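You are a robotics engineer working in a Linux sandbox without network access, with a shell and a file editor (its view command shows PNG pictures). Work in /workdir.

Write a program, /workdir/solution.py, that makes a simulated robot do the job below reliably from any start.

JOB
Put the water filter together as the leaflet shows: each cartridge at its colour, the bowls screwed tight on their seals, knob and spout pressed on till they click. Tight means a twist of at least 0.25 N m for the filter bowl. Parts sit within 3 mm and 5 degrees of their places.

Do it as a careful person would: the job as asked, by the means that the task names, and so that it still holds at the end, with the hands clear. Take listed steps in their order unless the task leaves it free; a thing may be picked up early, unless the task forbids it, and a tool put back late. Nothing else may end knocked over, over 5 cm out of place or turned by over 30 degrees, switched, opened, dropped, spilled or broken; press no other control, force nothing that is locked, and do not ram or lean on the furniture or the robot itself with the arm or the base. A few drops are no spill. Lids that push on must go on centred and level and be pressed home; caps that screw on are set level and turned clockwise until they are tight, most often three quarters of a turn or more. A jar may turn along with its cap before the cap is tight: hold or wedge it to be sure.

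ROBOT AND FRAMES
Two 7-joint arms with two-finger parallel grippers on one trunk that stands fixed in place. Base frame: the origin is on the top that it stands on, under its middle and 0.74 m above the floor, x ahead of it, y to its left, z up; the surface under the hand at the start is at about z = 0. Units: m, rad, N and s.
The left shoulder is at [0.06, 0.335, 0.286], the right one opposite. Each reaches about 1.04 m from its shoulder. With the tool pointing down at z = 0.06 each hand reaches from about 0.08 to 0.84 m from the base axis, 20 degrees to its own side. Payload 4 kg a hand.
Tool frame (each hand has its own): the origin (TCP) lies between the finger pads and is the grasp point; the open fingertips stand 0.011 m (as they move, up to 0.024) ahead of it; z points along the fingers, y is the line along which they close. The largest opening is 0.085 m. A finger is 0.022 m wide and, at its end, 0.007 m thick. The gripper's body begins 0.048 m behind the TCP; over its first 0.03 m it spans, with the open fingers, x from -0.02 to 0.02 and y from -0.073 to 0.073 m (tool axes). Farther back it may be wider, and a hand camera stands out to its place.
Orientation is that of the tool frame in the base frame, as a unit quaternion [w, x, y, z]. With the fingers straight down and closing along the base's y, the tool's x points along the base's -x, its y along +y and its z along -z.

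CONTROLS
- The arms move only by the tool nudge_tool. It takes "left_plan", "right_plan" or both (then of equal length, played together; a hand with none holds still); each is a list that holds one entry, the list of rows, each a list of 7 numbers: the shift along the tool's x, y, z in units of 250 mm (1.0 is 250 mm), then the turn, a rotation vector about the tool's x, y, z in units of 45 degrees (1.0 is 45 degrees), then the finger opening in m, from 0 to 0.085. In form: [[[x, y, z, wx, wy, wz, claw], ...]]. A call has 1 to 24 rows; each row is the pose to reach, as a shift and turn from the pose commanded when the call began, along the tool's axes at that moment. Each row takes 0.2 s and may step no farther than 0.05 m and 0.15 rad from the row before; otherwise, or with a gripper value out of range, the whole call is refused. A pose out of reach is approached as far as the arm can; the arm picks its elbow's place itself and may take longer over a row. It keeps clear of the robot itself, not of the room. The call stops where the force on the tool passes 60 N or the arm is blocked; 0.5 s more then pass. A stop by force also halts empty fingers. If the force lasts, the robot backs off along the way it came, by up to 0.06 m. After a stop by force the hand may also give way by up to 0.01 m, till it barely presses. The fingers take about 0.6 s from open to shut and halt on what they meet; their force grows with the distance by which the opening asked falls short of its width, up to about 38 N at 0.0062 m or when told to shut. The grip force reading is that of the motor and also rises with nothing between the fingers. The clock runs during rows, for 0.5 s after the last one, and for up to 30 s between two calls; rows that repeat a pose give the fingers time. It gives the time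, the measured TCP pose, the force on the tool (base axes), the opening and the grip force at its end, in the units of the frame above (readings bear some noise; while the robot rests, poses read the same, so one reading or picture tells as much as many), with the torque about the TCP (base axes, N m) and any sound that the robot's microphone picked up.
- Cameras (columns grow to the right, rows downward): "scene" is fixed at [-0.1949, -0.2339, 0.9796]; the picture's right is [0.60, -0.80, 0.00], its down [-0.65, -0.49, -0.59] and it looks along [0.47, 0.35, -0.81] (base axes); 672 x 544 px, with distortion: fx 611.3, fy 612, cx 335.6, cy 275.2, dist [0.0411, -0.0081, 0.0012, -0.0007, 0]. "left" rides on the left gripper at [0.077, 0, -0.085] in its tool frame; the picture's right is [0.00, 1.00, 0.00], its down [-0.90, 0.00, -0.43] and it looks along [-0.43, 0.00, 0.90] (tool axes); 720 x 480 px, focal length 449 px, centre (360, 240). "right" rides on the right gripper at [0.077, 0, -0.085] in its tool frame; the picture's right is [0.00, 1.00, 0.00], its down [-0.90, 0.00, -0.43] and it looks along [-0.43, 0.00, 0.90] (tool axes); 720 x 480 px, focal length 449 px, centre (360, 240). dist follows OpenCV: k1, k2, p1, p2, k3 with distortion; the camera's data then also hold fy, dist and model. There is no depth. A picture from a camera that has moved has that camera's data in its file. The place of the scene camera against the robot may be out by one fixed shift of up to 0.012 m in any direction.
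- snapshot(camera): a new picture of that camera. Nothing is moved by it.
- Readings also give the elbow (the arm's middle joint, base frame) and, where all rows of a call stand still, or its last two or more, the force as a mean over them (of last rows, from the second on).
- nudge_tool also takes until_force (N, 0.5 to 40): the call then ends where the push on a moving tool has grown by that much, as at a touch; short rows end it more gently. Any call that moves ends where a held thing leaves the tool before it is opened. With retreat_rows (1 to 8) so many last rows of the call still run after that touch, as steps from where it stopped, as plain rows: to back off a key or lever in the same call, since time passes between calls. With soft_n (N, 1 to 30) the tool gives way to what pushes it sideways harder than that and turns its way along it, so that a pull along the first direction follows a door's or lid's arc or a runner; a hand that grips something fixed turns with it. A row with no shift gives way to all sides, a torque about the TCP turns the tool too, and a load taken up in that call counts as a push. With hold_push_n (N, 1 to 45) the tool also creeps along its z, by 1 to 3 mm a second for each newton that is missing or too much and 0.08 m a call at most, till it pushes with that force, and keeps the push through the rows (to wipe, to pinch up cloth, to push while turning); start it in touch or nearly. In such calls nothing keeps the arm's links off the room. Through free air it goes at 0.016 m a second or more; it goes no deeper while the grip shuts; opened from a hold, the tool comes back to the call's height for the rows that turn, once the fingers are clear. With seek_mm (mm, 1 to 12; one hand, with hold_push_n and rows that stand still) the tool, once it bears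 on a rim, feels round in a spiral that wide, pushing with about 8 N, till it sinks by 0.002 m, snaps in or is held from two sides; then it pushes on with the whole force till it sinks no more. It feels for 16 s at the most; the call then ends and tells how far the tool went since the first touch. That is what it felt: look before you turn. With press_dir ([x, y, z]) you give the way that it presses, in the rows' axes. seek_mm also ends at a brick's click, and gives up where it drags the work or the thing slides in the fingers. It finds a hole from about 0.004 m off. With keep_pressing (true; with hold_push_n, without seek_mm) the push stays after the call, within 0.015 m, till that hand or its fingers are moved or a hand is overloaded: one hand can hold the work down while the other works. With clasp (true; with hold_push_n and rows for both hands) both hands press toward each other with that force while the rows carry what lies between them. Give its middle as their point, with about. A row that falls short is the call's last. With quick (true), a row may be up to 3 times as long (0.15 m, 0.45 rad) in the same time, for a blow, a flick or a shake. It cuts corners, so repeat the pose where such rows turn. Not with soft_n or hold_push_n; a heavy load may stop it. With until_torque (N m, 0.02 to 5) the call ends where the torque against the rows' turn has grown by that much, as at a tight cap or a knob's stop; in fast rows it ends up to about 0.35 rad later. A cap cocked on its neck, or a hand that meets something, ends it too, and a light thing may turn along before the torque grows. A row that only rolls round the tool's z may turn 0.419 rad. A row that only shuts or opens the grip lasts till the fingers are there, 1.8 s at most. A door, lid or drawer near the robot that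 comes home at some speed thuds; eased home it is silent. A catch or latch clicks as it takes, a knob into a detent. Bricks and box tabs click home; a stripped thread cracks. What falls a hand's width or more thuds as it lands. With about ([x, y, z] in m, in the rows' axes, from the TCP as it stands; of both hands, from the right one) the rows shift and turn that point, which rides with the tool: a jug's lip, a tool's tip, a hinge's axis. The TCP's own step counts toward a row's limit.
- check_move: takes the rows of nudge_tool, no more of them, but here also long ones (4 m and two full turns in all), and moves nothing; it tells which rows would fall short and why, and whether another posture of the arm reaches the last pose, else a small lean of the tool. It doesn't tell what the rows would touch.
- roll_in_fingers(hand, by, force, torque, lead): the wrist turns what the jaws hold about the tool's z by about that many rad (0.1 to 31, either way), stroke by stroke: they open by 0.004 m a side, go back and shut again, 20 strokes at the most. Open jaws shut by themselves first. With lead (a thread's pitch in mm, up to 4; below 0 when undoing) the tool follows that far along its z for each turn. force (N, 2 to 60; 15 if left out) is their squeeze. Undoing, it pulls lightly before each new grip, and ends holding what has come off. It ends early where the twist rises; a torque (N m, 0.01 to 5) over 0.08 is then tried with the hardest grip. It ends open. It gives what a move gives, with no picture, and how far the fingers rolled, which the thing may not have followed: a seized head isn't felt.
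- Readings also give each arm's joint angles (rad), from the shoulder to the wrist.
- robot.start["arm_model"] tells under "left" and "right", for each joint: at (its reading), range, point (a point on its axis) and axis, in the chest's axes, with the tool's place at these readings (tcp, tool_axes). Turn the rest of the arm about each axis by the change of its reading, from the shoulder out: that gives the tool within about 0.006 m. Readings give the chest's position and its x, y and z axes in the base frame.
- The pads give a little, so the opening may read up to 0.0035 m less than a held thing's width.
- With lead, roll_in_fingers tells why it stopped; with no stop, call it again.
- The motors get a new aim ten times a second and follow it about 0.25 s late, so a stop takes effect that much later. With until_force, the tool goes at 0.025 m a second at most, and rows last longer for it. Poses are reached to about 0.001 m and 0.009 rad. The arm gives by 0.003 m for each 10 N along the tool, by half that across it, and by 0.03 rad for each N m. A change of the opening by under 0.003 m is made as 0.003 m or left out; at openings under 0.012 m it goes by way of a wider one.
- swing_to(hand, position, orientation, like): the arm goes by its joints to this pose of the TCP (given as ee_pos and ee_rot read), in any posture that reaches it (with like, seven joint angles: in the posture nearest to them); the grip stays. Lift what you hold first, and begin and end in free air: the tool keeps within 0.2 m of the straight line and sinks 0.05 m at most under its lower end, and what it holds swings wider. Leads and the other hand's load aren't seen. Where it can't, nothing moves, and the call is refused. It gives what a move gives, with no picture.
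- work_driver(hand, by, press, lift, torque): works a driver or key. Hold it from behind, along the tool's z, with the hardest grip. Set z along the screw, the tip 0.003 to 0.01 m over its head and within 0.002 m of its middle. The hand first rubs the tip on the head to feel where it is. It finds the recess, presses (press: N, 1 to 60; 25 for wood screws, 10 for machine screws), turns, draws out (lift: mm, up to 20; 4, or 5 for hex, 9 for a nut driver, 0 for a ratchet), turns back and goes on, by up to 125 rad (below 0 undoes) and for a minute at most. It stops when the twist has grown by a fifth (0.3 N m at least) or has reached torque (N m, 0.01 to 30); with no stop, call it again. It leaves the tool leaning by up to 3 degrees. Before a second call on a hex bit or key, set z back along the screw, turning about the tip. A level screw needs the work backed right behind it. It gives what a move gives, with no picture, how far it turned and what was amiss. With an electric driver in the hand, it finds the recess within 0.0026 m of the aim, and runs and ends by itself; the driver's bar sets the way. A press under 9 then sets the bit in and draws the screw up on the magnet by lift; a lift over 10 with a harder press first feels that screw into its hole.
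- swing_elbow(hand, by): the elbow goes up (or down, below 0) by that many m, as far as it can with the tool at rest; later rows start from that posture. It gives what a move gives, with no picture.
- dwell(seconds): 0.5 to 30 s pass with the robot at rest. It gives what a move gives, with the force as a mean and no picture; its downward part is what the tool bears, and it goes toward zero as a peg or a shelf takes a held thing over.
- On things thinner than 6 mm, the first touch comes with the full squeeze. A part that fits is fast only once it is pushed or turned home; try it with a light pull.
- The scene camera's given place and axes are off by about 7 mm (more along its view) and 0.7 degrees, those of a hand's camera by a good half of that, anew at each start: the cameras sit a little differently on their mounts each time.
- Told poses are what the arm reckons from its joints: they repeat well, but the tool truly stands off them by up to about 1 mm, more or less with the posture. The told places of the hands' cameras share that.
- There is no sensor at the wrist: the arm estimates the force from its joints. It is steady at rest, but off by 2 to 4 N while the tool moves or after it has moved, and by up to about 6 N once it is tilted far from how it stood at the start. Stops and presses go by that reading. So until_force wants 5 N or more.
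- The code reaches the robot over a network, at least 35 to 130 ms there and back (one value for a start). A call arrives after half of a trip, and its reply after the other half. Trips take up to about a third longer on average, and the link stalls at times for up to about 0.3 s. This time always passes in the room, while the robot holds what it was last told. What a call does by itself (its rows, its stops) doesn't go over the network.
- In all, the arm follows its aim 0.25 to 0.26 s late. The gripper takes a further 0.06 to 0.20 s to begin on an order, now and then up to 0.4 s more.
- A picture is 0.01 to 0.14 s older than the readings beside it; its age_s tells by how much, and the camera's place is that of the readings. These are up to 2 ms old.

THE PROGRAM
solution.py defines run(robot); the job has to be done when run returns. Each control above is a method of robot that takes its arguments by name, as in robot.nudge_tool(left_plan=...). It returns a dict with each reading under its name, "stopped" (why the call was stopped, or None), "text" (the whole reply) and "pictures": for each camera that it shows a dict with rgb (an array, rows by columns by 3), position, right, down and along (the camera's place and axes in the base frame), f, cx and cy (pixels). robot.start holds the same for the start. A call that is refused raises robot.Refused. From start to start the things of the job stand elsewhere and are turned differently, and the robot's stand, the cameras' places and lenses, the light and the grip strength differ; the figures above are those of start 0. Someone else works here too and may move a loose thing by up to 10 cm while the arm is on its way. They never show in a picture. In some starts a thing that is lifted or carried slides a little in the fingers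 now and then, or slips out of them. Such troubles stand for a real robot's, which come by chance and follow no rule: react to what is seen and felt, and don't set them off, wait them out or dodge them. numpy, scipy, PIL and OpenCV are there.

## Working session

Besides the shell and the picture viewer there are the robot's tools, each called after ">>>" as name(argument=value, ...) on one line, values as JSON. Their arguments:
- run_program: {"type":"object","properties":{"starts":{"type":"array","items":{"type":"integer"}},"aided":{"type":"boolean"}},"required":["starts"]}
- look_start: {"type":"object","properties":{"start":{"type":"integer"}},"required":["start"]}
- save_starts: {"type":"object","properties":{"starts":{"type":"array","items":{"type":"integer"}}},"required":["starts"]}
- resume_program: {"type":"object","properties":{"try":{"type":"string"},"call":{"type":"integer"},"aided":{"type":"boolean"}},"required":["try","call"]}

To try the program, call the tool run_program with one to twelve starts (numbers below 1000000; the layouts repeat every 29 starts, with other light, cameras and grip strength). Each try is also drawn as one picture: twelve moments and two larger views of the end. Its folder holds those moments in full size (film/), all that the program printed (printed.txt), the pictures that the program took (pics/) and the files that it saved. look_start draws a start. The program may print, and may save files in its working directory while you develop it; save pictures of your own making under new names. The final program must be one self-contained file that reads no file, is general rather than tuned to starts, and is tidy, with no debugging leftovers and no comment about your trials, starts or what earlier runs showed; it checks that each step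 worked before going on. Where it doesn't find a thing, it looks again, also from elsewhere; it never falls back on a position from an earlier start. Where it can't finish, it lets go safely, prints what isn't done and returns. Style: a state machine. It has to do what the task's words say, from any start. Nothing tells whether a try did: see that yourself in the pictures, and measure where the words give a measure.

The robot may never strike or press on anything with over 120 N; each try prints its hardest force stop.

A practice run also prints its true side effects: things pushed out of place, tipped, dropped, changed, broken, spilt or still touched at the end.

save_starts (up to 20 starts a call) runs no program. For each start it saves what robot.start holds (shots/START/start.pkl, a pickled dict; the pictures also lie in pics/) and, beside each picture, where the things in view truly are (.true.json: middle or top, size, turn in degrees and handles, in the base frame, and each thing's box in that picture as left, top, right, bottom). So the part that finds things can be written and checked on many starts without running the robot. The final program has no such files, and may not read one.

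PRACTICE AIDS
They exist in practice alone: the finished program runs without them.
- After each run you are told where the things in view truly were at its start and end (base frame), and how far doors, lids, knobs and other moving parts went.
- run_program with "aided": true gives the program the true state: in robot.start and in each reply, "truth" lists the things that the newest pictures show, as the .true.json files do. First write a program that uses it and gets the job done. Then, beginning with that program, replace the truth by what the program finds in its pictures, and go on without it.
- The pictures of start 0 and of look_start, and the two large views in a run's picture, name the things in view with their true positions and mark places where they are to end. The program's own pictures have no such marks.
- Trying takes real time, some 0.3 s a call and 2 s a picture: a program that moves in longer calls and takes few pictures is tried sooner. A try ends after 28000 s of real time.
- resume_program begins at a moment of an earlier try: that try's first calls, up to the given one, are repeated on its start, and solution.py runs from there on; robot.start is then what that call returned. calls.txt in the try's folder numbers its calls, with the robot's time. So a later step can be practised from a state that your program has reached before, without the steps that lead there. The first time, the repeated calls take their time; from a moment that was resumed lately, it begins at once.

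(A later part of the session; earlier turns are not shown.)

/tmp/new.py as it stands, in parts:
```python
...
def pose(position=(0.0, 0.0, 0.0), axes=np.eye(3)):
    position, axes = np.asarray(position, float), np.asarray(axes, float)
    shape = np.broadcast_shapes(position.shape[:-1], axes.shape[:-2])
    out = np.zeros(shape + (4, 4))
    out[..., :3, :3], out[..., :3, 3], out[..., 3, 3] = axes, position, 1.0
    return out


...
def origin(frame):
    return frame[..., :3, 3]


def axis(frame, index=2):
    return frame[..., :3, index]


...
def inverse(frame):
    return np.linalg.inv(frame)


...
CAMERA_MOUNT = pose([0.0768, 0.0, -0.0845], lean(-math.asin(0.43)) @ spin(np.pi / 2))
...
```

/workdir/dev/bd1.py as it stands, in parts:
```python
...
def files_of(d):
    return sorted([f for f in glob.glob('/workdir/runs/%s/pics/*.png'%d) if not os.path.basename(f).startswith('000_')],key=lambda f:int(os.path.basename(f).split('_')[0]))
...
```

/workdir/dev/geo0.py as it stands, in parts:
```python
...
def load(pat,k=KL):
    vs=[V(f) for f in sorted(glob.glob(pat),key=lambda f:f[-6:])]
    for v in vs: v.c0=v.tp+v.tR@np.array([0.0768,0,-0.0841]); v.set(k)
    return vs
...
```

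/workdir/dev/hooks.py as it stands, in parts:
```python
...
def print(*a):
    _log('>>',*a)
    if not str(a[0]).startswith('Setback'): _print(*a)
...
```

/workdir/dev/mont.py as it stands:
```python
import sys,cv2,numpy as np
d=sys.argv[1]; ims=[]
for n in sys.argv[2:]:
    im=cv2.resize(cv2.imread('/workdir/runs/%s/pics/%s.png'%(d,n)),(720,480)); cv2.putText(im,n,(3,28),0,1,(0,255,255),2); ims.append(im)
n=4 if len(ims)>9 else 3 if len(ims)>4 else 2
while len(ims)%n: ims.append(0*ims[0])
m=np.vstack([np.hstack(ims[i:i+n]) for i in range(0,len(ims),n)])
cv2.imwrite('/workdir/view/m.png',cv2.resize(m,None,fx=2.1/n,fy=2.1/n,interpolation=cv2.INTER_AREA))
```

View /workdir/runs/097_start624/film.png

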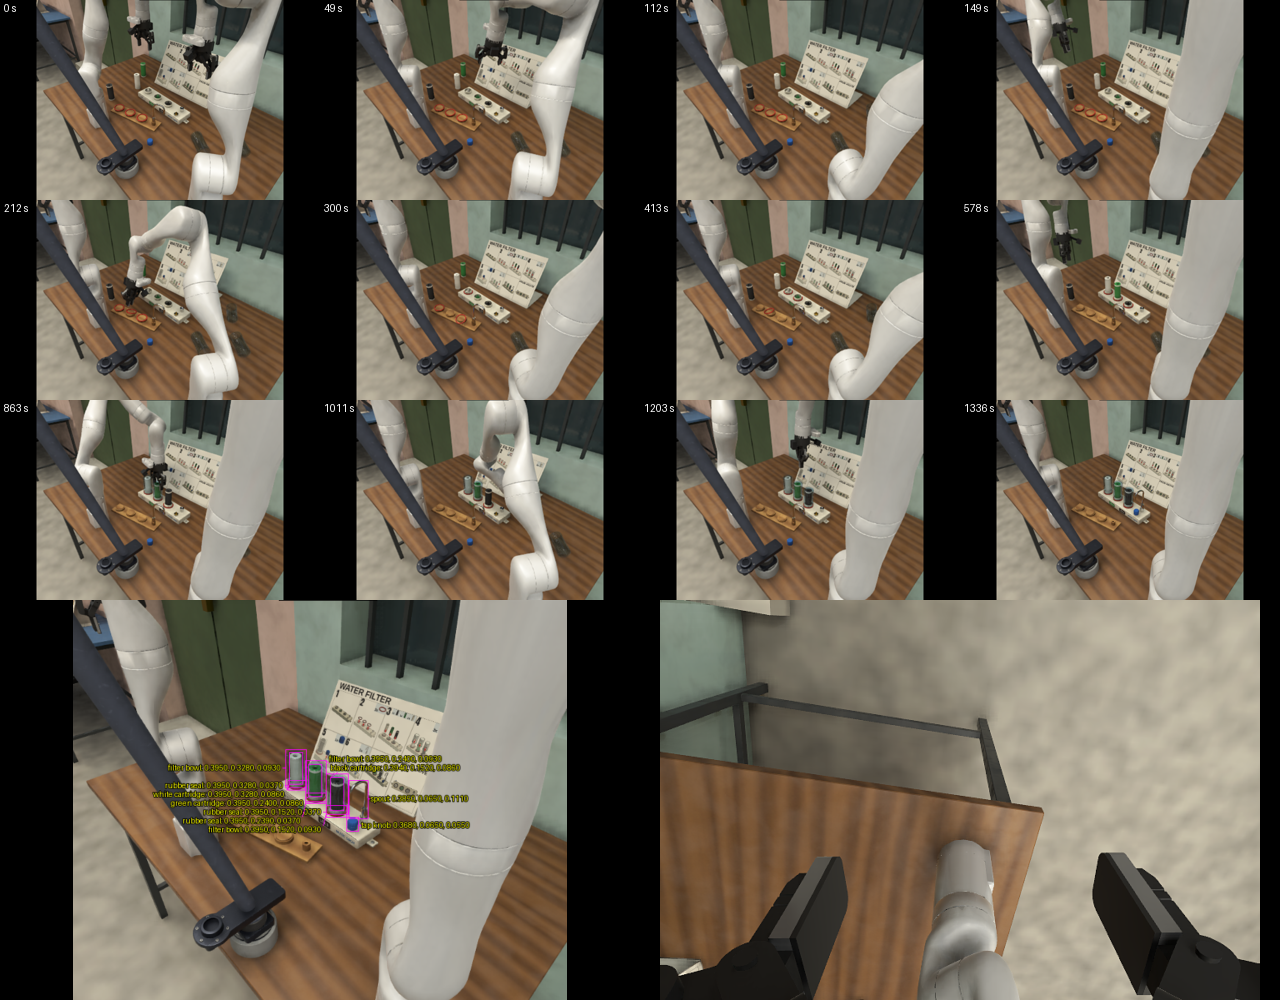

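```bash
cd /workdir && cat src/20_arm.py; head -3 runs/097_start624/calls.txt; grep -v -E "check_move|snapshot" runs/097_start624/calls.txt | awk 'NF>4' | cut -c1-160 | head -30
```

```text
# ---------------------------------------------------------------- the arms

FULL_OPENING = 0.085
NO_LOAD = np.zeros((0, 4))
LINK_RADII = np.array([0.055] * 4 + [0.064] + [0.055] * 5)
WRIST_BACK = 0.3095
DETOURS = (0.0, 0.0, 0.15, 0.3, 0.3, 0.5, 0.5)
CAMERA_MOUNT = pose([0.0768, 0.0, -0.0845], lean(-math.asin(0.43)) @ spin(np.pi / 2))
MAST = [Rod([0, 0, 0], [0, 0, 0.05], 0.052), Block(pose(), [-0.12, -0.03, 0.0], [0.06, 0.03, 0.125]),
        Rod([0.0, 0, 0.11], [-0.15, 0, 0.7], 0.024), Block(pose(), [-0.19, -0.08, 0.68], [-0.03, 0.08, 0.93])]


def fingertip(opening):
    """How far the fingertips stand ahead of the TCP."""
    side = max(opening / 2 - 0.0049, 0.0)
    return min(math.sqrt(0.0571 ** 2 - side ** 2) - 0.032, 0.024)


def hand_balls(opening):
    """Balls (x, y, z, radius) that fill the hand and the wrist; those of the fingertips come first."""
    tip, half = fingertip(opening), opening / 2
    pairs = [(x, half + 0.0035, tip - back, 0.0037) for x in (-0.008, 0.008) for back in (0.0037, 0.014)]
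    pairs += [(x, half + 0.007, tip - 0.027, 0.007) for x in (-0.005, 0.005)]
    pairs += [(0.0, half + 0.013, tip - 0.045, 0.016), (0.0, 0.033 + opening / 4, -0.062, 0.021),
              (0.0, 0.018, -0.069, 0.021), (0.0, 0.04, -0.095, 0.024), (0.052, 0.022, -0.17, 0.03)]
    balls = [(x, sign * y, z, r) for x, y, z, r in pairs for sign in (-1, 1)]
    balls += [(0.085, 0.0, -0.1, 0.028), (0.0, 0.0, -0.115, 0.042)]
    balls += [(0.0, 0.0, -back, 0.048) for back in (0.155, 0.205, 0.255, WRIST_BACK)]
    return np.array(balls)


class Chain:
    """The kinematics of one arm, for many postures at once."""

    def __init__(self, model, chest):
        self.rest = np.array(model["at"])
        self.low, self.high = np.array(model["range"]).T
        self.points = carry(chest, model["point"])
        self.axes = unit(np.array(model["axis"]) @ chest[:3, :3].T)
        self.tool = chest @ pose(model["tcp"], np.array(model["tool_axes"]).T)
        self.shoulder = np.append(self.points[0, :2], self.points[1, 2])
        self.cross = np.swapaxes(np.cross(self.axes[:, None], np.eye(3)), 1, 2)

    def forward(self, joints):
        """The tool's poses, and the joints' points and axes."""
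        change = joints - self.rest
        sines, cosines = np.sin(change)[..., None, None], np.cos(change)[..., None, None]
        turns = np.eye(3) + sines * self.cross + (1 - cosines) * (self.cross @ self.cross)
        points, axes = np.empty((2, len(joints), 7, 3))
        rotation, shift = np.eye(3), np.zeros(3)
        for j in range(7):
            points[:, j], axes[:, j] = rotation @ self.points[j] + shift, rotation @ self.axes[j]
            rotation = rotation @ turns[:, j]
            shift = points[:, j] - rotation @ self.points[j]
        return pose(shift, rotation) @ self.tool, points, axes

    def step(self, joints, goals, damping, pull=None):
        """One least-motion step toward the goals, and the error before it."""
        tool, points, axes = self.forward(joints)
        twist = turn_vector(goals[:, :3, :3] @ np.swapaxes(tool[:, :3, :3], 1, 2))
        error = np.concatenate([origin(goals) - origin(tool), 0.3 * twist], axis=1)
        moves = np.concatenate([np.cross(axes, origin(tool)[:, None] - points), 0.3 * axes], axis=2)
        free = np.zeros_like(joints) if pull is None else pull
        wanted = error - np.einsum("kj,kji->ki", free, moves)
        gram = np.swapaxes(moves, 1, 2) @ moves + damping ** 2 * np.eye(6)
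        change = free + (moves @ np.linalg.solve(gram, wanted[..., None]))[..., 0]
        return joints + change / np.maximum(np.abs(change).max(axis=1, keepdims=True) / 0.5, 1.0), norm(error)

    def solve(self, goals):
        """Elbow-up postures for tool poses, and the room left to their joints (negative out of reach)."""
        wrist = origin(goals) - WRIST_BACK * axis(goals)
        joints = np.tile([0.0, 0.4, 0.0, 1.7, 0.0, 1.0, 0.0], (len(goals), 1))
        joints[:, 0] = heading(wrist - self.shoulder) * np.sign(self.axes[0, 2])
        for count in range(26):
            tool, _, axes = self.forward(joints)
            upright = turn(least_turn(axis(tool), axis(goals)))
            roll = turn_vector(goals[:, :3, :3] @ np.swapaxes(upright @ tool[:, :3, :3], 1, 2))
            sense = np.sum(axes[:, 6] * axis(tool), axis=1)
            joints[:, 6] = wrap(joints[:, 6] + sense * np.sum(roll * axis(goals), axis=1))
            pull = -0.5 * joints * np.eye(7)[2] if count < 20 else None
            joints, error = self.step(joints, goals, 0.03 if count < 12 else 0.008, pull)
        return joints, np.where(error < 0.001, self.room(joints), -1.0)

    def follow(self, joints, paths):
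        """The postures that the arm takes along paths (k, n, 4, 4), and how far it falls short."""
        joints = np.broadcast_to(joints, (len(paths), 7))
        postures, short = np.empty(paths.shape[:2] + (7,)), np.empty(paths.shape[:2])
        for i in range(paths.shape[1]):
            for _ in range(3):
                joints, short[:, i] = self.step(joints, paths[:, i], 0.004)
                if short[:, i].max() < 0.0015:
                    break
            postures[:, i] = joints
        return postures, short

    def room(self, joints):
        """How far, in rad, postures are from the nearest end of a joint or from a stretched arm."""
        ends = np.minimum(joints - self.low, self.high - joints).min(axis=-1)
        return np.minimum(ends, (joints[..., 3] - 0.15) / 2)

    def link_balls(self, joints):
        """The centres of balls that fill the upper arm and the forearm."""
        points = self.forward(joints.reshape(-1, 7))[1]
        shares = np.linspace(0.25, 1.0, 5)[:, None]
        links = [points[:, a, None] + shares * (points[:, b, None] - points[:, a, None]) for a, b in ((1, 3), (3, 5))]
        return np.concatenate(links, axis=1).reshape(joints.shape[:-1] + (10, 3))

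    def pedestal(self):
        return Rod(self.shoulder * [1, 1, 0], self.shoulder + 0.05 * UP, 0.052)

    def column(self):
        """The pedestal with the upper arm standing on it."""
        return Rod(self.shoulder * [1, 1, 0], self.shoulder + 0.48 * UP, 0.062)

    def solids(self, joints):
        tool, points, _ = (part[0] for part in self.forward(joints[None]))
        return [self.pedestal(), Rod(points[1], points[3] + 0.05 * unit(points[3] - points[1]), 0.058),
                Rod(points[3], points[5] + 0.04 * unit(points[5] - points[3]), 0.055),
                Rod(points[5], carry(tool, [0, 0, -0.15]), 0.05),
                Block(tool, [-0.04, -0.075, -0.2], [0.11, 0.075, 0.02])]

    def arcs(self, start, goal, long_roll, progress):
        """Poses from start to goal whose wrist circles the shoulder, rolling the short or the long way."""
        wrists = [origin(end) - WRIST_BACK * axis(end) - self.shoulder for end in (start, goal)]
        bearings, radii = [heading(w) for w in wrists], [norm(w[:2]) for w in wrists]
        first, last = (spin(-bearing) @ end[:3, :3] for bearing, end in zip(bearings, (start, goal)))
        swing = least_turn(first[:, 2], last[:, 2])
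        roll = turn_vector((turn(swing) @ first).T @ last)[2]
        roll -= long_roll * math.copysign(2 * np.pi, roll)
        bearing = bearings[0] + progress * wrap(bearings[1] - bearings[0])
        axes = spin(bearing) @ turn(np.multiply.outer(progress, swing)) @ first @ spin(progress * roll)
        radius = radii[0] + progress * (radii[1] - radii[0])
        places = self.shoulder + radius[..., None] * axis(spin(bearing), 0) + WRIST_BACK * axis(axes)
        places[..., 2] = start[2, 3] + progress * (goal[2, 3] - start[2, 3])
        return pose(places, axes)


class Arm:
    """One arm of the robot: its readings and its moves."""

    def __init__(self, rig, name):
        start = rig.reading
        self.rig, self.name = rig, name
        self.chain = Chain(start["arm_model"][name], pose(start["chest position"], np.array(start["chest axes"]).T))
        self.opening = FULL_OPENING
        self.load = NO_LOAD
        self.lens = pose()
        self.parked = False

    def read(self, quantity):
        return np.array(self.rig.reading[f"{self.name}_{quantity}"], float)

    @property
    def tool(self):
        return pose(self.read("ee_pos"), Rotation.from_quat(np.roll(self.read("ee_rot"), -1)).as_matrix())

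    @property
    def joints(self):
        return self.read("joint angles")

    @property
    def width(self):
        return float(self.read("grip_width"))

    @property
    def other(self):
        return self.rig.arms[HANDS[1 - HANDS.index(self.name)]]

    def rows(self, poses):
        relative = inverse(self.tool) @ poses
        twists = turn_vector(relative[:, :3, :3])
        for i in range(1, len(twists)):
            around = twists[i] - 2 * np.pi * unit(twists[i])
            if norm(around - twists[i - 1]) < norm(twists[i] - twists[i - 1]):
                twists[i] = around
        table = np.column_stack([origin(relative) / 0.25, twists / (np.pi / 4), np.full(len(poses), self.opening)])
        return {f"{self.name}_plan": [table.tolist()]}

    def command(self, control, **arguments):
        try:
            reply = getattr(self.rig.robot, control)(**arguments)
        except self.rig.robot.Refused as refusal:
            raise Refusal(f"{control} was refused: {refusal}") from None
        if "left_ee_pos" in reply:
            self.rig.reading = reply
        self.rig.clicks += any(sound in str(reply.get("heard")) for sound in ("snap", "click"))
        if len(self.load) and "left the tool" in str(reply.get("stopped")):
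            self.load = NO_LOAD
            raise Slip(f"the part slipped out of the {self.name} hand")
        return reply

    def snapshot(self):
        return View(self.command("snapshot", camera=self.name)["pictures"][self.name], self)

    def nudge(self, poses, **options):
        return self.command("nudge_tool", **self.rows(poses), **options)

    def grip(self, opening):
        self.opening = float(np.clip(opening, 0.0, FULL_OPENING))
        self.nudge(self.tool[None])

    def push(self, force, **options):
        """Creeps straight down until it pushes with that force."""
        self.nudge(np.tile(self.tool, (5, 1, 1)), hold_push_n=force, press_dir=(-self.tool[2, :3]).tolist(), **options)

    def play(self, path, step=0.045, twist=0.135, **options):
        """Goes along a path in even rows; returns the reply of the last call."""
        path = np.concatenate([self.tool[None], path])
        lengths, angles = apart(path[:-1], path[1:])
        clock = np.append(0.0, np.cumsum(np.maximum(np.maximum(lengths / step, angles / twist), 1e-6)))
        count = math.ceil(clock[-1])
        where = np.interp(np.arange(1, count + 1) * clock[-1] / count, clock, np.arange(len(path)))
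        index = np.minimum(where.astype(int), len(path) - 2)
        poses = between(path[index], path[index + 1], where - index)
        for chunk in np.array_split(poses, math.ceil(count / 22)):
            reply = self.nudge(chunk, **options)
            if reply["stopped"] or "out of reach" in reply["text"]:
                break
        return reply

    def slide(self, goal, step=0.03, **options):
        return self.play(goal[None], step, 0.1, **options)

    def glide(self, goal):
        """Goes straight to a pose in free air, unless it is there."""
        distance, angle = apart(self.tool, goal)
        if distance > 0.003 or angle > 0.015:
            self.arrive(self.slide(goal, 0.04), goal, 0.012)

    def settle(self, goal):
        """Goes straight to a pose and takes up what is left over."""
        for _ in range(3):
            self.arrive(self.slide(goal), goal, 0.012)
            distance, angle = apart(self.tool, goal)
            if distance < 0.0006 and angle < 0.006:
                break

    def feel(self, goal, force=6):
        """Goes slowly toward a pose until it touches something; returns how far short of the pose it ends.

        The force reading wavers in motion, so a stop counts as a touch only if the hand then gets no farther.
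        """
        short = np.inf
        for _ in range(3):
            reply = self.slide(goal, 0.004, until_force=force)
            if not reply["stopped"]:
                self.arrive(reply, goal)
            before, short = short, float(apart(self.tool, goal)[0])
            if not reply["stopped"] or short > before - 0.0015:
                break
        return short

    def arrive(self, reply, goal, slack=0.006):
        if reply["stopped"]:
            raise Setback(f"the {self.name} hand was stopped: {reply['stopped']}")
        distance, angle = apart(self.tool, goal)
        if distance > slack or angle > 0.03 + 3 * slack:
            raise Setback(f"the {self.name} hand fell short by {distance:.3f} m and {angle:.2f} rad")

    def neighbours(self):
        """The mast, and the room that the other arm takes when it is parked."""
        other = self.other
        return MAST + (other.chain.solids(other.joints) if other.parked else [other.chain.column()])

    def hand_gap(self, tools, solids, opening=None, load=None):
        """The gap that the hand and its load keep to the solids and to the rest of the robot."""
        balls = np.vstack([hand_balls(self.opening if opening is None else opening),
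                           self.load if load is None else load])
        return clearance(carry(tools, balls[:, :3]), balls[:, 3], solids + self.neighbours() + [self.chain.pedestal()])

    def link_gap(self, postures, solids):
        return clearance(self.chain.link_balls(postures), LINK_RADII, solids + self.neighbours())

    def passable(self, path):
        """Whether the robot itself expects to get along the path."""
        picks = np.unique(np.linspace(0, len(path) - 1, 22).round().astype(int))
        return "fall short" not in self.command("check_move", **self.rows(path[picks]))["text"]

    def feasible(self, joints, paths, solids):
        """The postures along paths (k, n, 4, 4) from a posture, and which of them the arm can take."""
        postures, short = self.chain.follow(joints, paths)
        good = (short < 0.002) & (self.chain.room(postures) > min(0.04, np.min(self.chain.room(joints)) - 0.02))
        good &= self.link_gap(postures, solids) > min(0.005, np.min(self.link_gap(joints, solids)) - 0.002)
        good[:, 1:] &= np.abs(np.diff(postures, axis=1)).max(axis=2) < 0.6
        return postures, good

    def routes(self, start, joints, goal, solids):
        """Yields clear paths of the tool from start to goal with their last postures, the lowest first."""
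        clock = np.linspace(0.0, 1.0, 36)
        hump = np.clip(np.minimum(clock, 1 - clock) / 0.2, 0.0, 1.0)
        progress = np.array([np.clip((clock - a) / (1 - a - b), 0.0, 1.0)
                             for a, b in ((0, 0), (0.2, 0), (0, 0.2), (0.2, 0.2))])
        flat = np.concatenate([self.chain.arcs(start, goal, long_roll, progress) for long_roll in (0, 1)])
        ends = self.hand_gap(np.stack([start, goal]), solids) - 0.002
        away = [norm(origin(flat) - origin(end)) for end in (start, goal)]
        for climb in (0.0, 0.03, 0.06, 0.1, 0.15, 0.21, 0.28, 0.36):
            rise = hump * np.maximum(min(start[2, 3], goal[2, 3]) + climb - flat[..., 2, 3], 0.0)
            if climb and not rise.any():
                continue
            paths = raised(flat, rise)
            needed = np.minimum(0.022, np.minimum(*(end + 0.15 * np.maximum(far, rise - 0.08)
                                                    for end, far in zip(ends, away))))
            paths = paths[(self.hand_gap(paths, solids) >= needed).all(axis=1)]
            if len(paths):
                postures, good = self.feasible(joints, paths, solids)
                effort = np.abs(np.diff(postures, axis=1)).sum(axis=(1, 2))
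                for k in sorted(np.flatnonzero(good.all(axis=1)), key=lambda k: effort[k])[:2]:
                    yield paths[k], postures[k, -1]

    def exits(self, tool, joints, solids):
        """Straight ways from a pose out into free air: the poses and postures at their ends, and their costs."""
        inward = unit((self.chain.shoulder - origin(tool)) * [1, 1, 0])
        ways = unit([UP, -axis(tool), UP - 0.9 * axis(tool), UP + inward, UP - inward])
        lengths = np.array([0.0, 0.02, 0.04, 0.07, 0.1, 0.14, 0.18, 0.23, 0.28])
        tools = shifted(tool, ways[:, None] * lengths[:, None])
        postures, good = self.feasible(joints, tools, solids)
        gaps = self.hand_gap(tools, solids)
        good = np.logical_and.accumulate(good & (gaps > min(gaps[0, 0], 0.01) - 0.002), axis=1) & (gaps > 0.03)
        good[1:, 0] = False
        return tools[good], postures[good], (lengths + 0.05 * np.arange(len(ways))[:, None])[good]

    def swing_way(self, start, joints, goal, solids, detours=DETOURS):
        """A clear swing of the joints: the pose at which it begins, its postures and the pose at its end; or None."""
        upright, room = self.chain.solve(goal[None])
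        outs, firsts, out_costs = self.exits(start, joints, solids)
        ins, lasts, in_costs = self.exits(goal, upright[0], solids)
        pairs, chance = np.argsort(out_costs[:, None] + in_costs, axis=None), np.random.default_rng(0)
        for number, detour in enumerate(detours if room[0] > 0 and len(pairs) else ()):
            i, j = divmod(pairs[np.sort(chance.integers(len(pairs), size=30))] if number else pairs[:20], len(ins))
            vias = (firsts[i] + lasts[j]) / 2 + detour * chance.normal(size=(len(i), 7))
            postures = np.hstack([np.linspace(a, b, 16, axis=1) for a, b in ((firsts[i], vias), (vias, lasts[j]))])
            tools = self.chain.forward(postures.reshape(-1, 7))[0].reshape(len(i), -1, 4, 4)
            clear = (self.hand_gap(tools, solids) > 0.028) & (self.link_gap(postures, solids) > 0.012)
            for k in np.flatnonzero(clear.all(axis=1) & (self.chain.room(vias) > 0.05)):
                return outs[i[k]], [vias[k], lasts[j[k]]][not detour:], ins[j[k]]
        return None

    def has_way(self, start, goal, solids):
        """Whether the arm, standing upright at start, would get to the goal."""
        joints = self.chain.solve(start[None])[0][0]
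        return bool(self.swing_way(start, joints, goal, solids) or next(self.routes(start, joints, goal, solids), None))

    def swing(self, posture):
        """Goes by the joints, in legs short enough to keep to the even way between the two postures."""
        legs = np.linspace(self.joints, posture, math.ceil(np.abs(posture - self.joints)[:6].max()) + 1)[1:]
        for joints, tool in zip(legs, self.chain.forward(legs)[0]):
            turning = np.roll(Rotation.from_matrix(tool[:3, :3]).as_quat(), 1)
            self.arrive(self.command("swing_to", hand=self.name, position=origin(tool).tolist(),
                                     orientation=turning.tolist(), like=joints.tolist()), tool, 0.02)

    def travel(self, goal, solids, detours=DETOURS):
        """Takes the hand to a pose through free air; False if there is no way.

        Along a path of the tool the arm drifts from its upright posture; where it would go too far, it swings instead.
        If the robot refuses a swing, one with a wider detour is tried.
        """
        things, solids = solids, solids + self.other.chain.solids(self.other.joints)
        routes = list(itertools.islice(self.routes(self.tool, self.joints, goal, solids), 2))
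        upright, room = (item[0] for item in self.chain.solve(goal[None]))
        for strict in (True, False):
            for path, posture in routes:
                drifted = abs(posture[2]) > 0.7 or abs(posture[4] - upright[4]) > 1.3
                cramped = self.chain.room(posture) < min(room, 0.3) - 0.08
                if not (strict and (drifted or cramped)) and self.passable(path):
                    self.parked = False
                    self.arrive(self.play(path), goal, 0.04)
                    self.glide(goal)
                    return True
            if strict and (way := self.swing_way(self.tool, self.joints, goal, solids, detours)):
                self.parked = False
                self.glide(way[0])
                try:
                    for posture in way[1]:
                        self.swing(posture)
                except Refusal:
                    return self.travel(goal, things, detours[3:])
                self.glide(way[2])
                self.glide(goal)
                return True
        return False

    def strain(self, tools, solids, opening, load=NO_LOAD, margin=0.002):
        """The cost of holding each row of poses (k, n, 4, 4), endless where it can't be, and the first postures."""
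        cost, postures = np.full(len(tools), np.inf), np.zeros((len(tools), 7))
        wrists = norm(origin(tools) - WRIST_BACK * axis(tools) - self.chain.shoulder)
        able = np.flatnonzero(((wrists > 0.24) & (wrists < 0.74)).all(axis=1))
        gap = self.hand_gap(tools[able], solids, opening, load).min(axis=1)
        able, gap = able[gap > margin], gap[gap > margin]
        if len(able):
            joints, room = self.chain.solve(tools[able, 0])
            rest, short = self.chain.follow(joints, tools[able])
            room = np.minimum(room, np.where(short.max(axis=1) < 0.002, self.chain.room(rest).min(axis=1), -1.0))
            links = self.link_gap(rest, solids).min(axis=1)
            price = 3 * ramp(gap, 0.016, 0.0) + 2 * ramp(room, 0.35, 0.0) + ramp(links, 0.04, 0.0)
            price += self.rig.whim * self.rig.chance.random(len(able))
            cost[able], postures[able] = np.where((room > 0.045) & (links > 0.008), price, np.inf), joints
        return cost, postures


class Rig:
    """The robot with its latest reading. Whim blurs the costs of poses, so that a second try goes another way."""

    def __init__(self, robot):
        self.robot, self.reading, self.clicks = robot, robot.start, 0
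        self.whim, self.chance = 0.0, np.random.default_rng(0)
        self.arms = {name: Arm(self, name) for name in HANDS}


1 0.9 s nudge_tool
2 4.9 s swing_to
3 8.9 s swing_to
```

```bash
cd /workdir && for s in 624 628; do echo $s; python - <<EOF
import sys; sys.path.insert(0,'/workdir/dev')
from bd1 import *
F=files_of('097_start$s')
out=[]
for f in F:
    j=json.load(open(f[:-4]+'.json'))
    tool=pose(j['position'],Rotation.from_matrix(np.array([j['right'],j['down'],j['along']]).T).as_matrix())@inverse(CAMERA_MOUNT)
    if tool[2,3]<0.11: out.append('%s %s z%s'%(os.path.basename(f)[:-4],origin(tool).round(3),axis(tool).round(2)))
print('\n'.join(out))
EOF
done
```

```text
624
053_right [0.346 0.241 0.096] z[ 0.72  0.3  -0.63]
062_left [0.385 0.12  0.109] z[-0.02  0.06 -1.  ]
087_right [0.207 0.259 0.098] z[ 0.  0. -1.]
171_right [0.228 0.182 0.099] z[ 0. -0. -1.]
216_right [0.416 0.221 0.109] z[-0.02  0.01 -1.  ]
234_left [0.389 0.337 0.106] z[-0.02 -0.74 -0.67]
248_right [0.194 0.306 0.092] z[-0.11  0.39 -0.91]
294_right [0.218 0.266 0.11 ] z[ 0.   -0.21 -0.98]
417_left [ 0.349 -0.073  0.066] z[-0.39 -0.66 -0.64]
459_left [ 0.546 -0.165  0.074] z[ 0.54  0.35 -0.77]
503_right [ 0.381 -0.341  0.042] z[ 0.6   0.76 -0.25]
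521_right [ 0.382 -0.341  0.042] z[ 0.6   0.76 -0.24]
539_right [ 0.382 -0.342  0.041] z[ 0.6   0.76 -0.25]
558_right [ 0.382 -0.341  0.043] z[ 0.6   0.76 -0.24]
573_right [ 0.381 -0.34   0.042] z[ 0.61  0.75 -0.25]
628_right [0.158 0.032 0.086] z[ 0. -0. -1.]
637_right [0.37  0.065 0.105] z[ 0.  0. -1.]
628
053_right [0.221 0.1   0.086] z[ 0.69 -0.25 -0.67]
057_right [0.226 0.129 0.095] z[ 0.75 -0.19 -0.63]
071_left [ 0.322 -0.034  0.105] z[-0.24  0.07 -0.97]
078_left [0.256 0.041 0.105] z[ 0.54  0.29 -0.79]
099_right [0.18  0.126 0.099] z[ 0. -0. -1.]
146_right [0.314 0.158 0.109] z[-0.02  0.02 -1.  ]
195_right [0.178 0.061 0.096] z[-0.01 -0.21 -0.98]
259_right [ 0.18  -0.019  0.097] z[-0.06 -0.2  -0.98]
425_left [ 0.366 -0.181  0.057] z[-0.01 -0.87 -0.5 ]
469_left [ 0.145 -0.245  0.097] z[ 0.1  -0.25 -0.96]
479_left [ 0.221 -0.266  0.089] z[-0.04  0.07 -1.  ]
504_right [ 0.273 -0.328  0.067] z[-0.53  0.64 -0.56]
522_right [ 0.274 -0.328  0.068] z[-0.53  0.64 -0.56]
537_right [ 0.273 -0.329  0.068] z[-0.53  0.64 -0.55]
554_right [ 0.217 -0.428  0.09 ] z[ 0.06  0.5  -0.86]
623_right [ 0.252 -0.313  0.074] z[-0.32  0.56 -0.77]
673_left [ 0.065 -0.083  0.086] z[-0. -0. -1.]
680_left [ 0.267 -0.084  0.105] z[ 0.  0. -1.]
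```

```bash
cd /workdir && ls runs/097_start624/pics | grep png | awk -F_ '$1>485 && $1<590' | tr '\n' ' '; sed -n '/^4[4-9][0-9] /p;/^5[0-4][0-9] /p' runs/097_start624/calls.txt | awk '{printf "%s %s %s;",$1,$2,substr($4,1,5)}'; python dev/mont.py 097_start624 503_right 521_right 573_right && cp view/m.png view/m1.png;  python dev/mont.py 097_start628 504_right 537_right 554_right 623_right; cat src/55_plans.py
```

```text
496_right.png 499_right.png 503_right.png 513_right.png 516_right.png 521_right.png 532_right.png 535_right.png 539_right.png 550_right.png 554_right.png 558_right.png 567_right.png 570_right.png 573_right.png 585_right.png 440 906.3 nudge;441 908.0 nudge;442 909.0 nudge;443 909.8 nudge;444 910.1 check;445 914.0 nudge;446 917.8 nudge;447 917.9 check;448 922.0 nudge;449 922.0 snaps;450 922.3 check;451 925.6 nudge;452 925.7 snaps;453 927.9 check;454 931.4 nudge;455 935.0 nudge;456 935.0 snaps;457 935.9 nudge;458 936.6 nudge;459 939.7 nudge;460 940.9 nudge;461 941.8 nudge;462 941.9 check;463 943.8 nudge;464 946.8 swing;465 949.3 swing;466 949.3 snaps;467 949.7 check;468 953.1 nudge;469 953.1 snaps;470 955.1 check;471 959.0 nudge;472 962.8 nudge;473 962.8 snaps;474 963.6 nudge;475 964.4 nudge;476 965.2 nudge;477 968.1 nudge;478 969.2 nudge;479 969.9 nudge;480 970.0 check;481 971.9 nudge;482 972.2 check;483 976.9 nudge;484 977.0 snaps;485 977.4 check;486 981.6 nudge;487 981.6 snaps;488 983.8 check;489 988.2 nudge;490 992.5 nudge;491 992.6 snaps;492 993.6 nudge;493 994.3 nudge;494 995.1 nudge;495 998.1 nudge;496 999.2 nudge;497 1000.0 nudge;498 1000.0 check;499 1001.9 nudge;500 1005.8 swing;501 1009.1 swing;502 1009.2 snaps;503 1009.4 check;504 1011.2 nudge;505 1011.3 snaps;506 1013.4 check;507 1017.4 nudge;508 1021.3 nudge;509 1021.4 snaps;510 1022.3 nudge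;511 1025.5 nudge;512 1026.5 nudge;513 1027.2 nudge;514 1027.3 check;515 1029.2 nudge;516 1032.7 swing;517 1035.5 swing;518 1035.6 snaps;519 1035.9 check;520 1038.4 nudge;521 1038.5 snaps;522 1040.5 check;523 1044.1 nudge;524 1044.2 snaps;525 1045.0 nudge;526 1045.8 nudge;527 1046.5 nudge;528 1049.9 nudge;529 1050.8 nudge;530 1051.6 nudge;531 1052.8 nudge;532 1054.1 nudge;533 1057.4 swing;534 1060.6 swing;535 1061.5 nudge;536 1061.6 snaps;537 1065.1 nudge;538 1065.9 nudge;539 1066.6 nudge;540 1070.0 nudge;541 1073.2 nudge;542 1074.2 nudge;543 1075.4 nudge;544 1076.5 nudge;545 1076.7 check;546 1078.7 nudge;547 1080.8 nudge;548 1082.0 nudge;549 1083.2 nudge;# ---------------------------------------------------------------- how the parts are handled

# A hold that costs STANDING or more only serves to stand the spout in its socket, and from SHIFTING on to shift it.
STANDING, SHIFTING = 3.0, 4.0


def hold(point, tilt, back=0.0, yaw=0.0, cant=0.0):
    """A tool pose in a part's frame: it points at a point, tilted (degrees) about the line along which it closes."""
    axes = lean(math.radians(cant)) @ spin(math.radians(yaw)) @ lean(math.radians(tilt)) @ DOWNWARD
    return pose(point, axes) @ pose([0.0, 0.0, -back])


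def axial_holds(*rows):
    """Holds on a part's axis, from rows of height, tilt, setback and cost; the camera goes to either side."""
    return [(hold(height * UP, sign * tilt, back), cost + 0.2 * (sign > 0 and tilt > 20))
            for height, tilt, back, cost in rows for sign in ((1, -1) if tilt % 180 else (1,))]


def lying_holds(kind, heights, tilts):
    """Holds that shift a part which lies on its side; their fingertips stay just clear of the table."""
    rows = []
    for height, tilt, room in itertools.product(heights, tilts, (0.0045, 0.011)):
        angle = math.radians(tilt)
        reach = min((kind.radius - room - 0.01 * abs(math.cos(angle))) / math.sin(angle), 0.02)
        if reach + 0.01 * abs(math.cos(angle)) > 0.006:
            rows.append((height, tilt, 0.024 - reach, SHIFTING + 20 * abs(height - kind.length / 2) - 50 * reach + 1))
    return axial_holds(*rows)


def tube_holds():
    """Holds across the spout's tube, all along it and from every side at which the hand is clear of the rest."""
    holds, balls = [], hand_balls(0.028)
    for i, side, back in itertools.product(range(3, 40, 6), np.arange(12) * np.pi / 6, (0.013, 0.0215)):
        section = pose(SPOUT.line[i], lean(heading((SPOUT.line[i + 1] - SPOUT.line[i - 1])[[2, 0]])) @ spin(side))
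        holds += [(section @ hold(np.zeros(3), tilt, back), SHIFTING + 60 * back + i / 40) for tilt in (-90, 90)]
    return [(tool, cost) for tool, cost in holds
            if clearance(carry(tool, balls[:, :3]), balls[:, 3], SPOUT.solids(pose())) > 0.004]


class Handling:
    """How a kind of part is held and set onto the head.

    The fingers come in at opening and read one of the widths on the part. The part's end first meets the head at
    height entry and comes to rest in the pose seat, or at most slack higher; once it is fast, it stands at height home.
    """

    def __init__(self, holds, opening, widths, entry, seat, home, slack, margin=0.002):
        self.holds, self.costs = np.array([item[0] for item in holds]), np.array([item[1] for item in holds])
        self.opening, self.widths, self.entry, self.seat, self.home = opening, np.array(widths), entry, seat, home
        self.slack, self.margin = slack, margin


CARTRIDGE_HANDLING = Handling(
    axial_holds((0.09, 0, 0, 0), (0.088, 15, 0, 0.2), (0.085, 30, 0, 0.5), (0.082, 45, 0, 0.9), (0.074, 40, 0.009, 1.3),
                (0.074, 50, 0.009, 1.2), (0.086, 50, 0.009, 1.4), (0.08, 62, 0.009, 1.6), (0.07, 90, 0.008, 2.0))
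    + lying_holds(CARTRIDGES["white"], (0.012, 0.035, 0.06, 0.08, 0.097), (35, 50, 70, 90)),
    0.05, [0.034], 0.06, pose(DECK * UP), DECK, 0.011)
HANDLING = {
    SEAL: Handling(
        [(hold([SEAL.WALL, 0.0, 0.0025], tilt, 0.022 + 0.0002 * abs(tilt), yaw, cant), abs(tilt) / 8 + abs(cant) / 30)
         for tilt in (0, -12, 12, -24, 24) for yaw in (-90, 90) for cant in (0, -7, 7)],
        0.017, [0.006], 0.06, pose(0.0477 * UP, lean(-0.1)), DECK + 0.0005, 0.005, margin=-0.0005),
    **{kind: CARTRIDGE_HANDLING for kind in CARTRIDGES.values()},
    BOWL: Handling(
        axial_holds((0.089, 0, 0, 0), (0.089, 15, 0, 0.2), (0.087, 30, 0, 0.4), (0.083, 40, 0, 0.7),
                    (0.072, 50, 0, 0.6), (0.085, 50, 0, 0.7), (0.085, 62, 0, 1.1), (0.085, 75, 0, 1.6),
                    (0.06, 90, 0, 2.0), (0.03, 130, 0, 2.0), (0.018, 180, 0, 2.0), (0.092, 22, 0.006, 2.2),
                    (0.09, 35, 0.012, 2.2), (0.085, 60, 0.012, 2.2), (0.07, 85, 0.012, 2.6))
        + lying_holds(BOWL, (0.02, 0.055, 0.095), (40, 65, 90, 115, 140)),
        0.072, [0.055], DECK + 0.104, pose(0.0485 * UP), 0.0395, 0.012),
    KNOB: Handling(
        axial_holds((0.0125, 0, 0.0145, 0), (0.0145, 15, 0.0145, 0.4), (0.016, 30, 0.016, 0.8), (0.014, 50, 0.018, 1.5),
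                    (0.0125, 90, 0.014, 2.0), (0.011, 130, 0.018, 2.0), (0.0125, 180, 0.0145, 2.0))
        + [(hold([aside, 0.0, 0.0125], 0, 0.0145), 1.5) for aside in (-0.005, 0.005)]
        + [(hold(KNOB.middle, 0, back, yaw, 90), SHIFTING + 50 * back) for yaw in (-90, 90) for back in (0.015, 0.021)]
        + lying_holds(KNOB, [0.0125], (35, 52, 70, 110, 128, 145)),
        0.042, [0.027, 0.025], 0.053, pose(0.043 * UP), 0.042, 0.005, margin=0.0015),
    SPOUT: Handling(
        [(hold([0.008, 0.0, 0.128], tilt, 0.0, yaw), abs(tilt) / 25 + yaw / 120) for tilt in (0, -15, 15, -30, 30)
         for yaw in (0, 180)]
        + [(hold(0.036 * UP, sign * tilt, back, yaw), cost) for sign in (-1, 1) for yaw in (-90, 90)
           for tilt, back, cost in ((50, 0.0235, 3.0), (65, 0.021, 3.3))]
        + tube_holds(),
        0.028, [0.008, 0.017], 0.056, pose(0.0368 * UP), 0.0355, 0.009, margin=0.0005),
}
SPINS = pose(axes=spin(np.arange(24) * np.pi / 12))
APPROACH = np.array([0.0, 0.02, 0.04, 0.06])
HOVER = 0.025
GOOSENECK = pose(axes=spin(-np.pi / 2))


def alike(kind, frame):
    """All the frames that describe a part at this pose equally well."""
    if kind is SPOUT:
        return frame[None]
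    if kind is SEAL and slant(frame) > 0.14:
        return frame @ pose(axes=spin(heading(frame[2, :2]) + np.array([-0.2, 0.0, 0.2])))
    frames = [frame, turned_over(kind, frame)] if kind in CARTRIDGES.values() else [frame]
    return np.concatenate([item @ pose(axes=spin(heading(item[2, :2]))) @ SPINS for item in frames])


def backed(tools, distances):
    """Tool poses drawn back along their own z; a list of distances adds an axis."""
    steps = pose(np.multiply.outer(-np.asarray(distances), UP))
    return (tools[..., None, :, :] if np.ndim(distances) else tools) @ steps


class Move:
    """A way to bring a part from one frame to another: the arm, its hold, and how high the part goes over each."""

    def __init__(self, arm, grasp, source, lift, target, drop):
        self.arm, self.grasp, self.source, self.lift, self.target, self.drop = arm, grasp, source, lift, target, drop


def centred(grasp, planned):
    """A measured hold, less what the closing fingers take out: they bring the part midway and square between them."""
    off = inverse(planned) @ grasp
    return planned @ pose(origin(off) * [1, 0, 1], lean(turn_vector(off[:3, :3])[1]))


def held_balls(kind, grasp):
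    balls = kind.balls()
    return np.column_stack([carry(inverse(grasp), balls[:, :3]), balls[:, 3]])


def stations(arm, kind, frames, height, solids, holds):
    """The cost and the posture of each hold (rows) on a part at each frame (columns), with room to come and go."""
    handling = HANDLING[kind]
    tools = frames @ holds[:, None]
    poses = np.concatenate([backed(tools, APPROACH), raised(tools[:, :, None], np.array([0.5, 1.0]) * height)], axis=2)
    shut = arm.hand_gap(tools, [TABLE], handling.widths[0], NO_LOAD) > handling.margin
    cost, postures = np.full(shut.shape, np.inf), np.zeros(shut.shape + (7,))
    cost[shut], postures[shut] = arm.strain(poses[shut], solids, handling.opening, margin=handling.margin)
    return cost, postures


def moves(arms, kind, frame, targets, drop, solids, dearest=np.inf):
    """Yields the moves that bring a part from its frame to one of the targets, the easiest first."""
    handling, sources, lift, options = HANDLING[kind], alike(kind, frame), 0.05, []
    holds, costs = handling.holds[handling.costs < dearest], handling.costs[handling.costs < dearest]
    for arm in arms:
        picks, pick_postures = stations(arm, kind, sources, lift, solids, holds)
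        usable = np.flatnonzero(np.isfinite(picks).any(axis=1))
        if not len(usable):
            continue
        sets, set_postures = stations(arm, kind, targets, drop, solids, holds[usable])
        for row, h in enumerate(usable):
            way = np.abs(pick_postures[h][:, None] - set_postures[row]) @ [2, 1, 1, 1, 1, 1, 0.7]
            cost = costs[h] + picks[h][:, None] + sets[row] + 0.12 * way + 0.4 * arm.parked
            for i, j in zip(*np.unravel_index(np.argsort(cost, axis=None)[:2], cost.shape)):
                if np.isfinite(cost[i, j]):
                    options.append((cost[i, j], Move(arm, holds[h], sources[i], lift, targets[j], drop)))
    for _, move in sorted(options, key=lambda option: option[0]):
        yield move


def prying(seal, board):
    """Tool paths that grip a seal across its boss and rock it up and sideways until one side stands free."""
    stages = [(0.0, 0, 0.0), (0.001, 6, 0.0013), (0.002, 12, 0.0022), (0.005, 15, 0.0022), (0.008, 18, 0.0022),
              (0.011, 20, 0.0015)]
    rocking = np.array([pose([shift, 0.0, rise], lean(math.radians(angle))) for shift, angle, rise in stages])
    choices = list(itertools.product((-1, 1), np.arange(-6, 6) * np.pi / 12, (-90, 90), (0, -12, 12, -24, 24)))
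    paths = [pose(carry(seal, SEAL.middle), board[:3, :3] @ spin(side * np.pi / 2 + skew))
             @ rocking @ hold(np.zeros(3), tilt, 0.0155, yaw) for side, skew, yaw, tilt in choices]
    return np.array(paths), np.array([1.5 * abs(skew) + abs(tilt) / 10 for _, skew, _, tilt in choices])


def dragging(kind, frame, shift):
    """Tool paths on which the shut fingertips come down on a part's thickest piece, draw it along and rise again."""
    rod = max(kind.solids(frame), key=lambda solid: solid.radius)
    top = np.append(rod.middle[:2], rod.corners()[:, 2].max())
    tilts, bearings, rolls = (grid.ravel() for grid in np.meshgrid([0.0, 0.35, 0.7], np.arange(8), np.arange(4)))
    axes = spin(heading(shift) + bearings * np.pi / 4) @ lean(tilts) @ DOWNWARD @ spin(rolls * np.pi / 2)
    way = np.vstack([0.05 * UP, np.outer(np.linspace(0.0, 1.0, 5), shift), shift + 0.05 * UP])
    return shifted(backed(pose(top, axes), fingertip(0.0))[:, None], way), 3 * tilts


def shoving(seal, neck):
    """Tool paths on which the shut fingertips come down beside a seal, push its low side to the neck and rise again."""
    offset, rolls = (origin(seal) - neck) * [1, 1, 0], np.arange(4)
    outside = norm(offset) + SEAL.radius + 0.004
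    way = np.array([(outside, 0.05), (outside, 0.0), (0.0262, 0.0), (0.033, 0.0), (0.033, 0.05)]) @ [unit(offset), UP]
    tips = neck + np.outer(np.where(rolls % 2, 0.007, 0.011), unit(offset)) + (DECK + 0.0015) * UP
    tools = backed(pose(tips, spin(heading(offset) + rolls * np.pi / 2) @ DOWNWARD), fingertip(0.0))
    return shifted(tools[:, None], way)


def drawing(spout, height):
    """Frames through which the spout leaves its holder.

    It is set upright and then leans as the light board would if it came along, so that the stem can't wedge.
    """
    upright = pose(carry(spout, 0.01 * UP) - 0.01 * UP, spin(heading(axis(spout, 0))))
    rises = np.linspace(0.0, height, 7)
    return upright @ pose(np.outer(rises, UP), lean(-rises / norm(HOLDER - BOARD_END)))


def camera_over(eye, target):
    """The tool's pose for a picture from eye toward target, with the robot's forward direction up in it."""
    sight = unit(np.subtract(target, eye))
    right = unit(np.cross(sight, [1.0, 0.0, 0.0]))
    return pose(eye, np.column_stack([right, np.cross(sight, right), sight])) @ inverse(CAMERA_MOUNT)


def viewpoints(target, distance):
    """Camera poses that show a point a little above the picture's middle, with their slants and distances."""
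    slants, bearings, rolls, spans = (grid.ravel() for grid in np.meshgrid(
        [0.1, 0.35, 0.6, 0.85], np.arange(10) * np.pi / 5, np.arange(8) * np.pi / 4, [distance, 1.35 * distance]))
    sights = spin(bearings) @ lean(slants) @ DOWNWARD @ spin(rolls)
    return pose(target - spans[:, None] * sights[..., 2], sights @ turn([-0.15, 0.0, 0.0])), slants, spans
```

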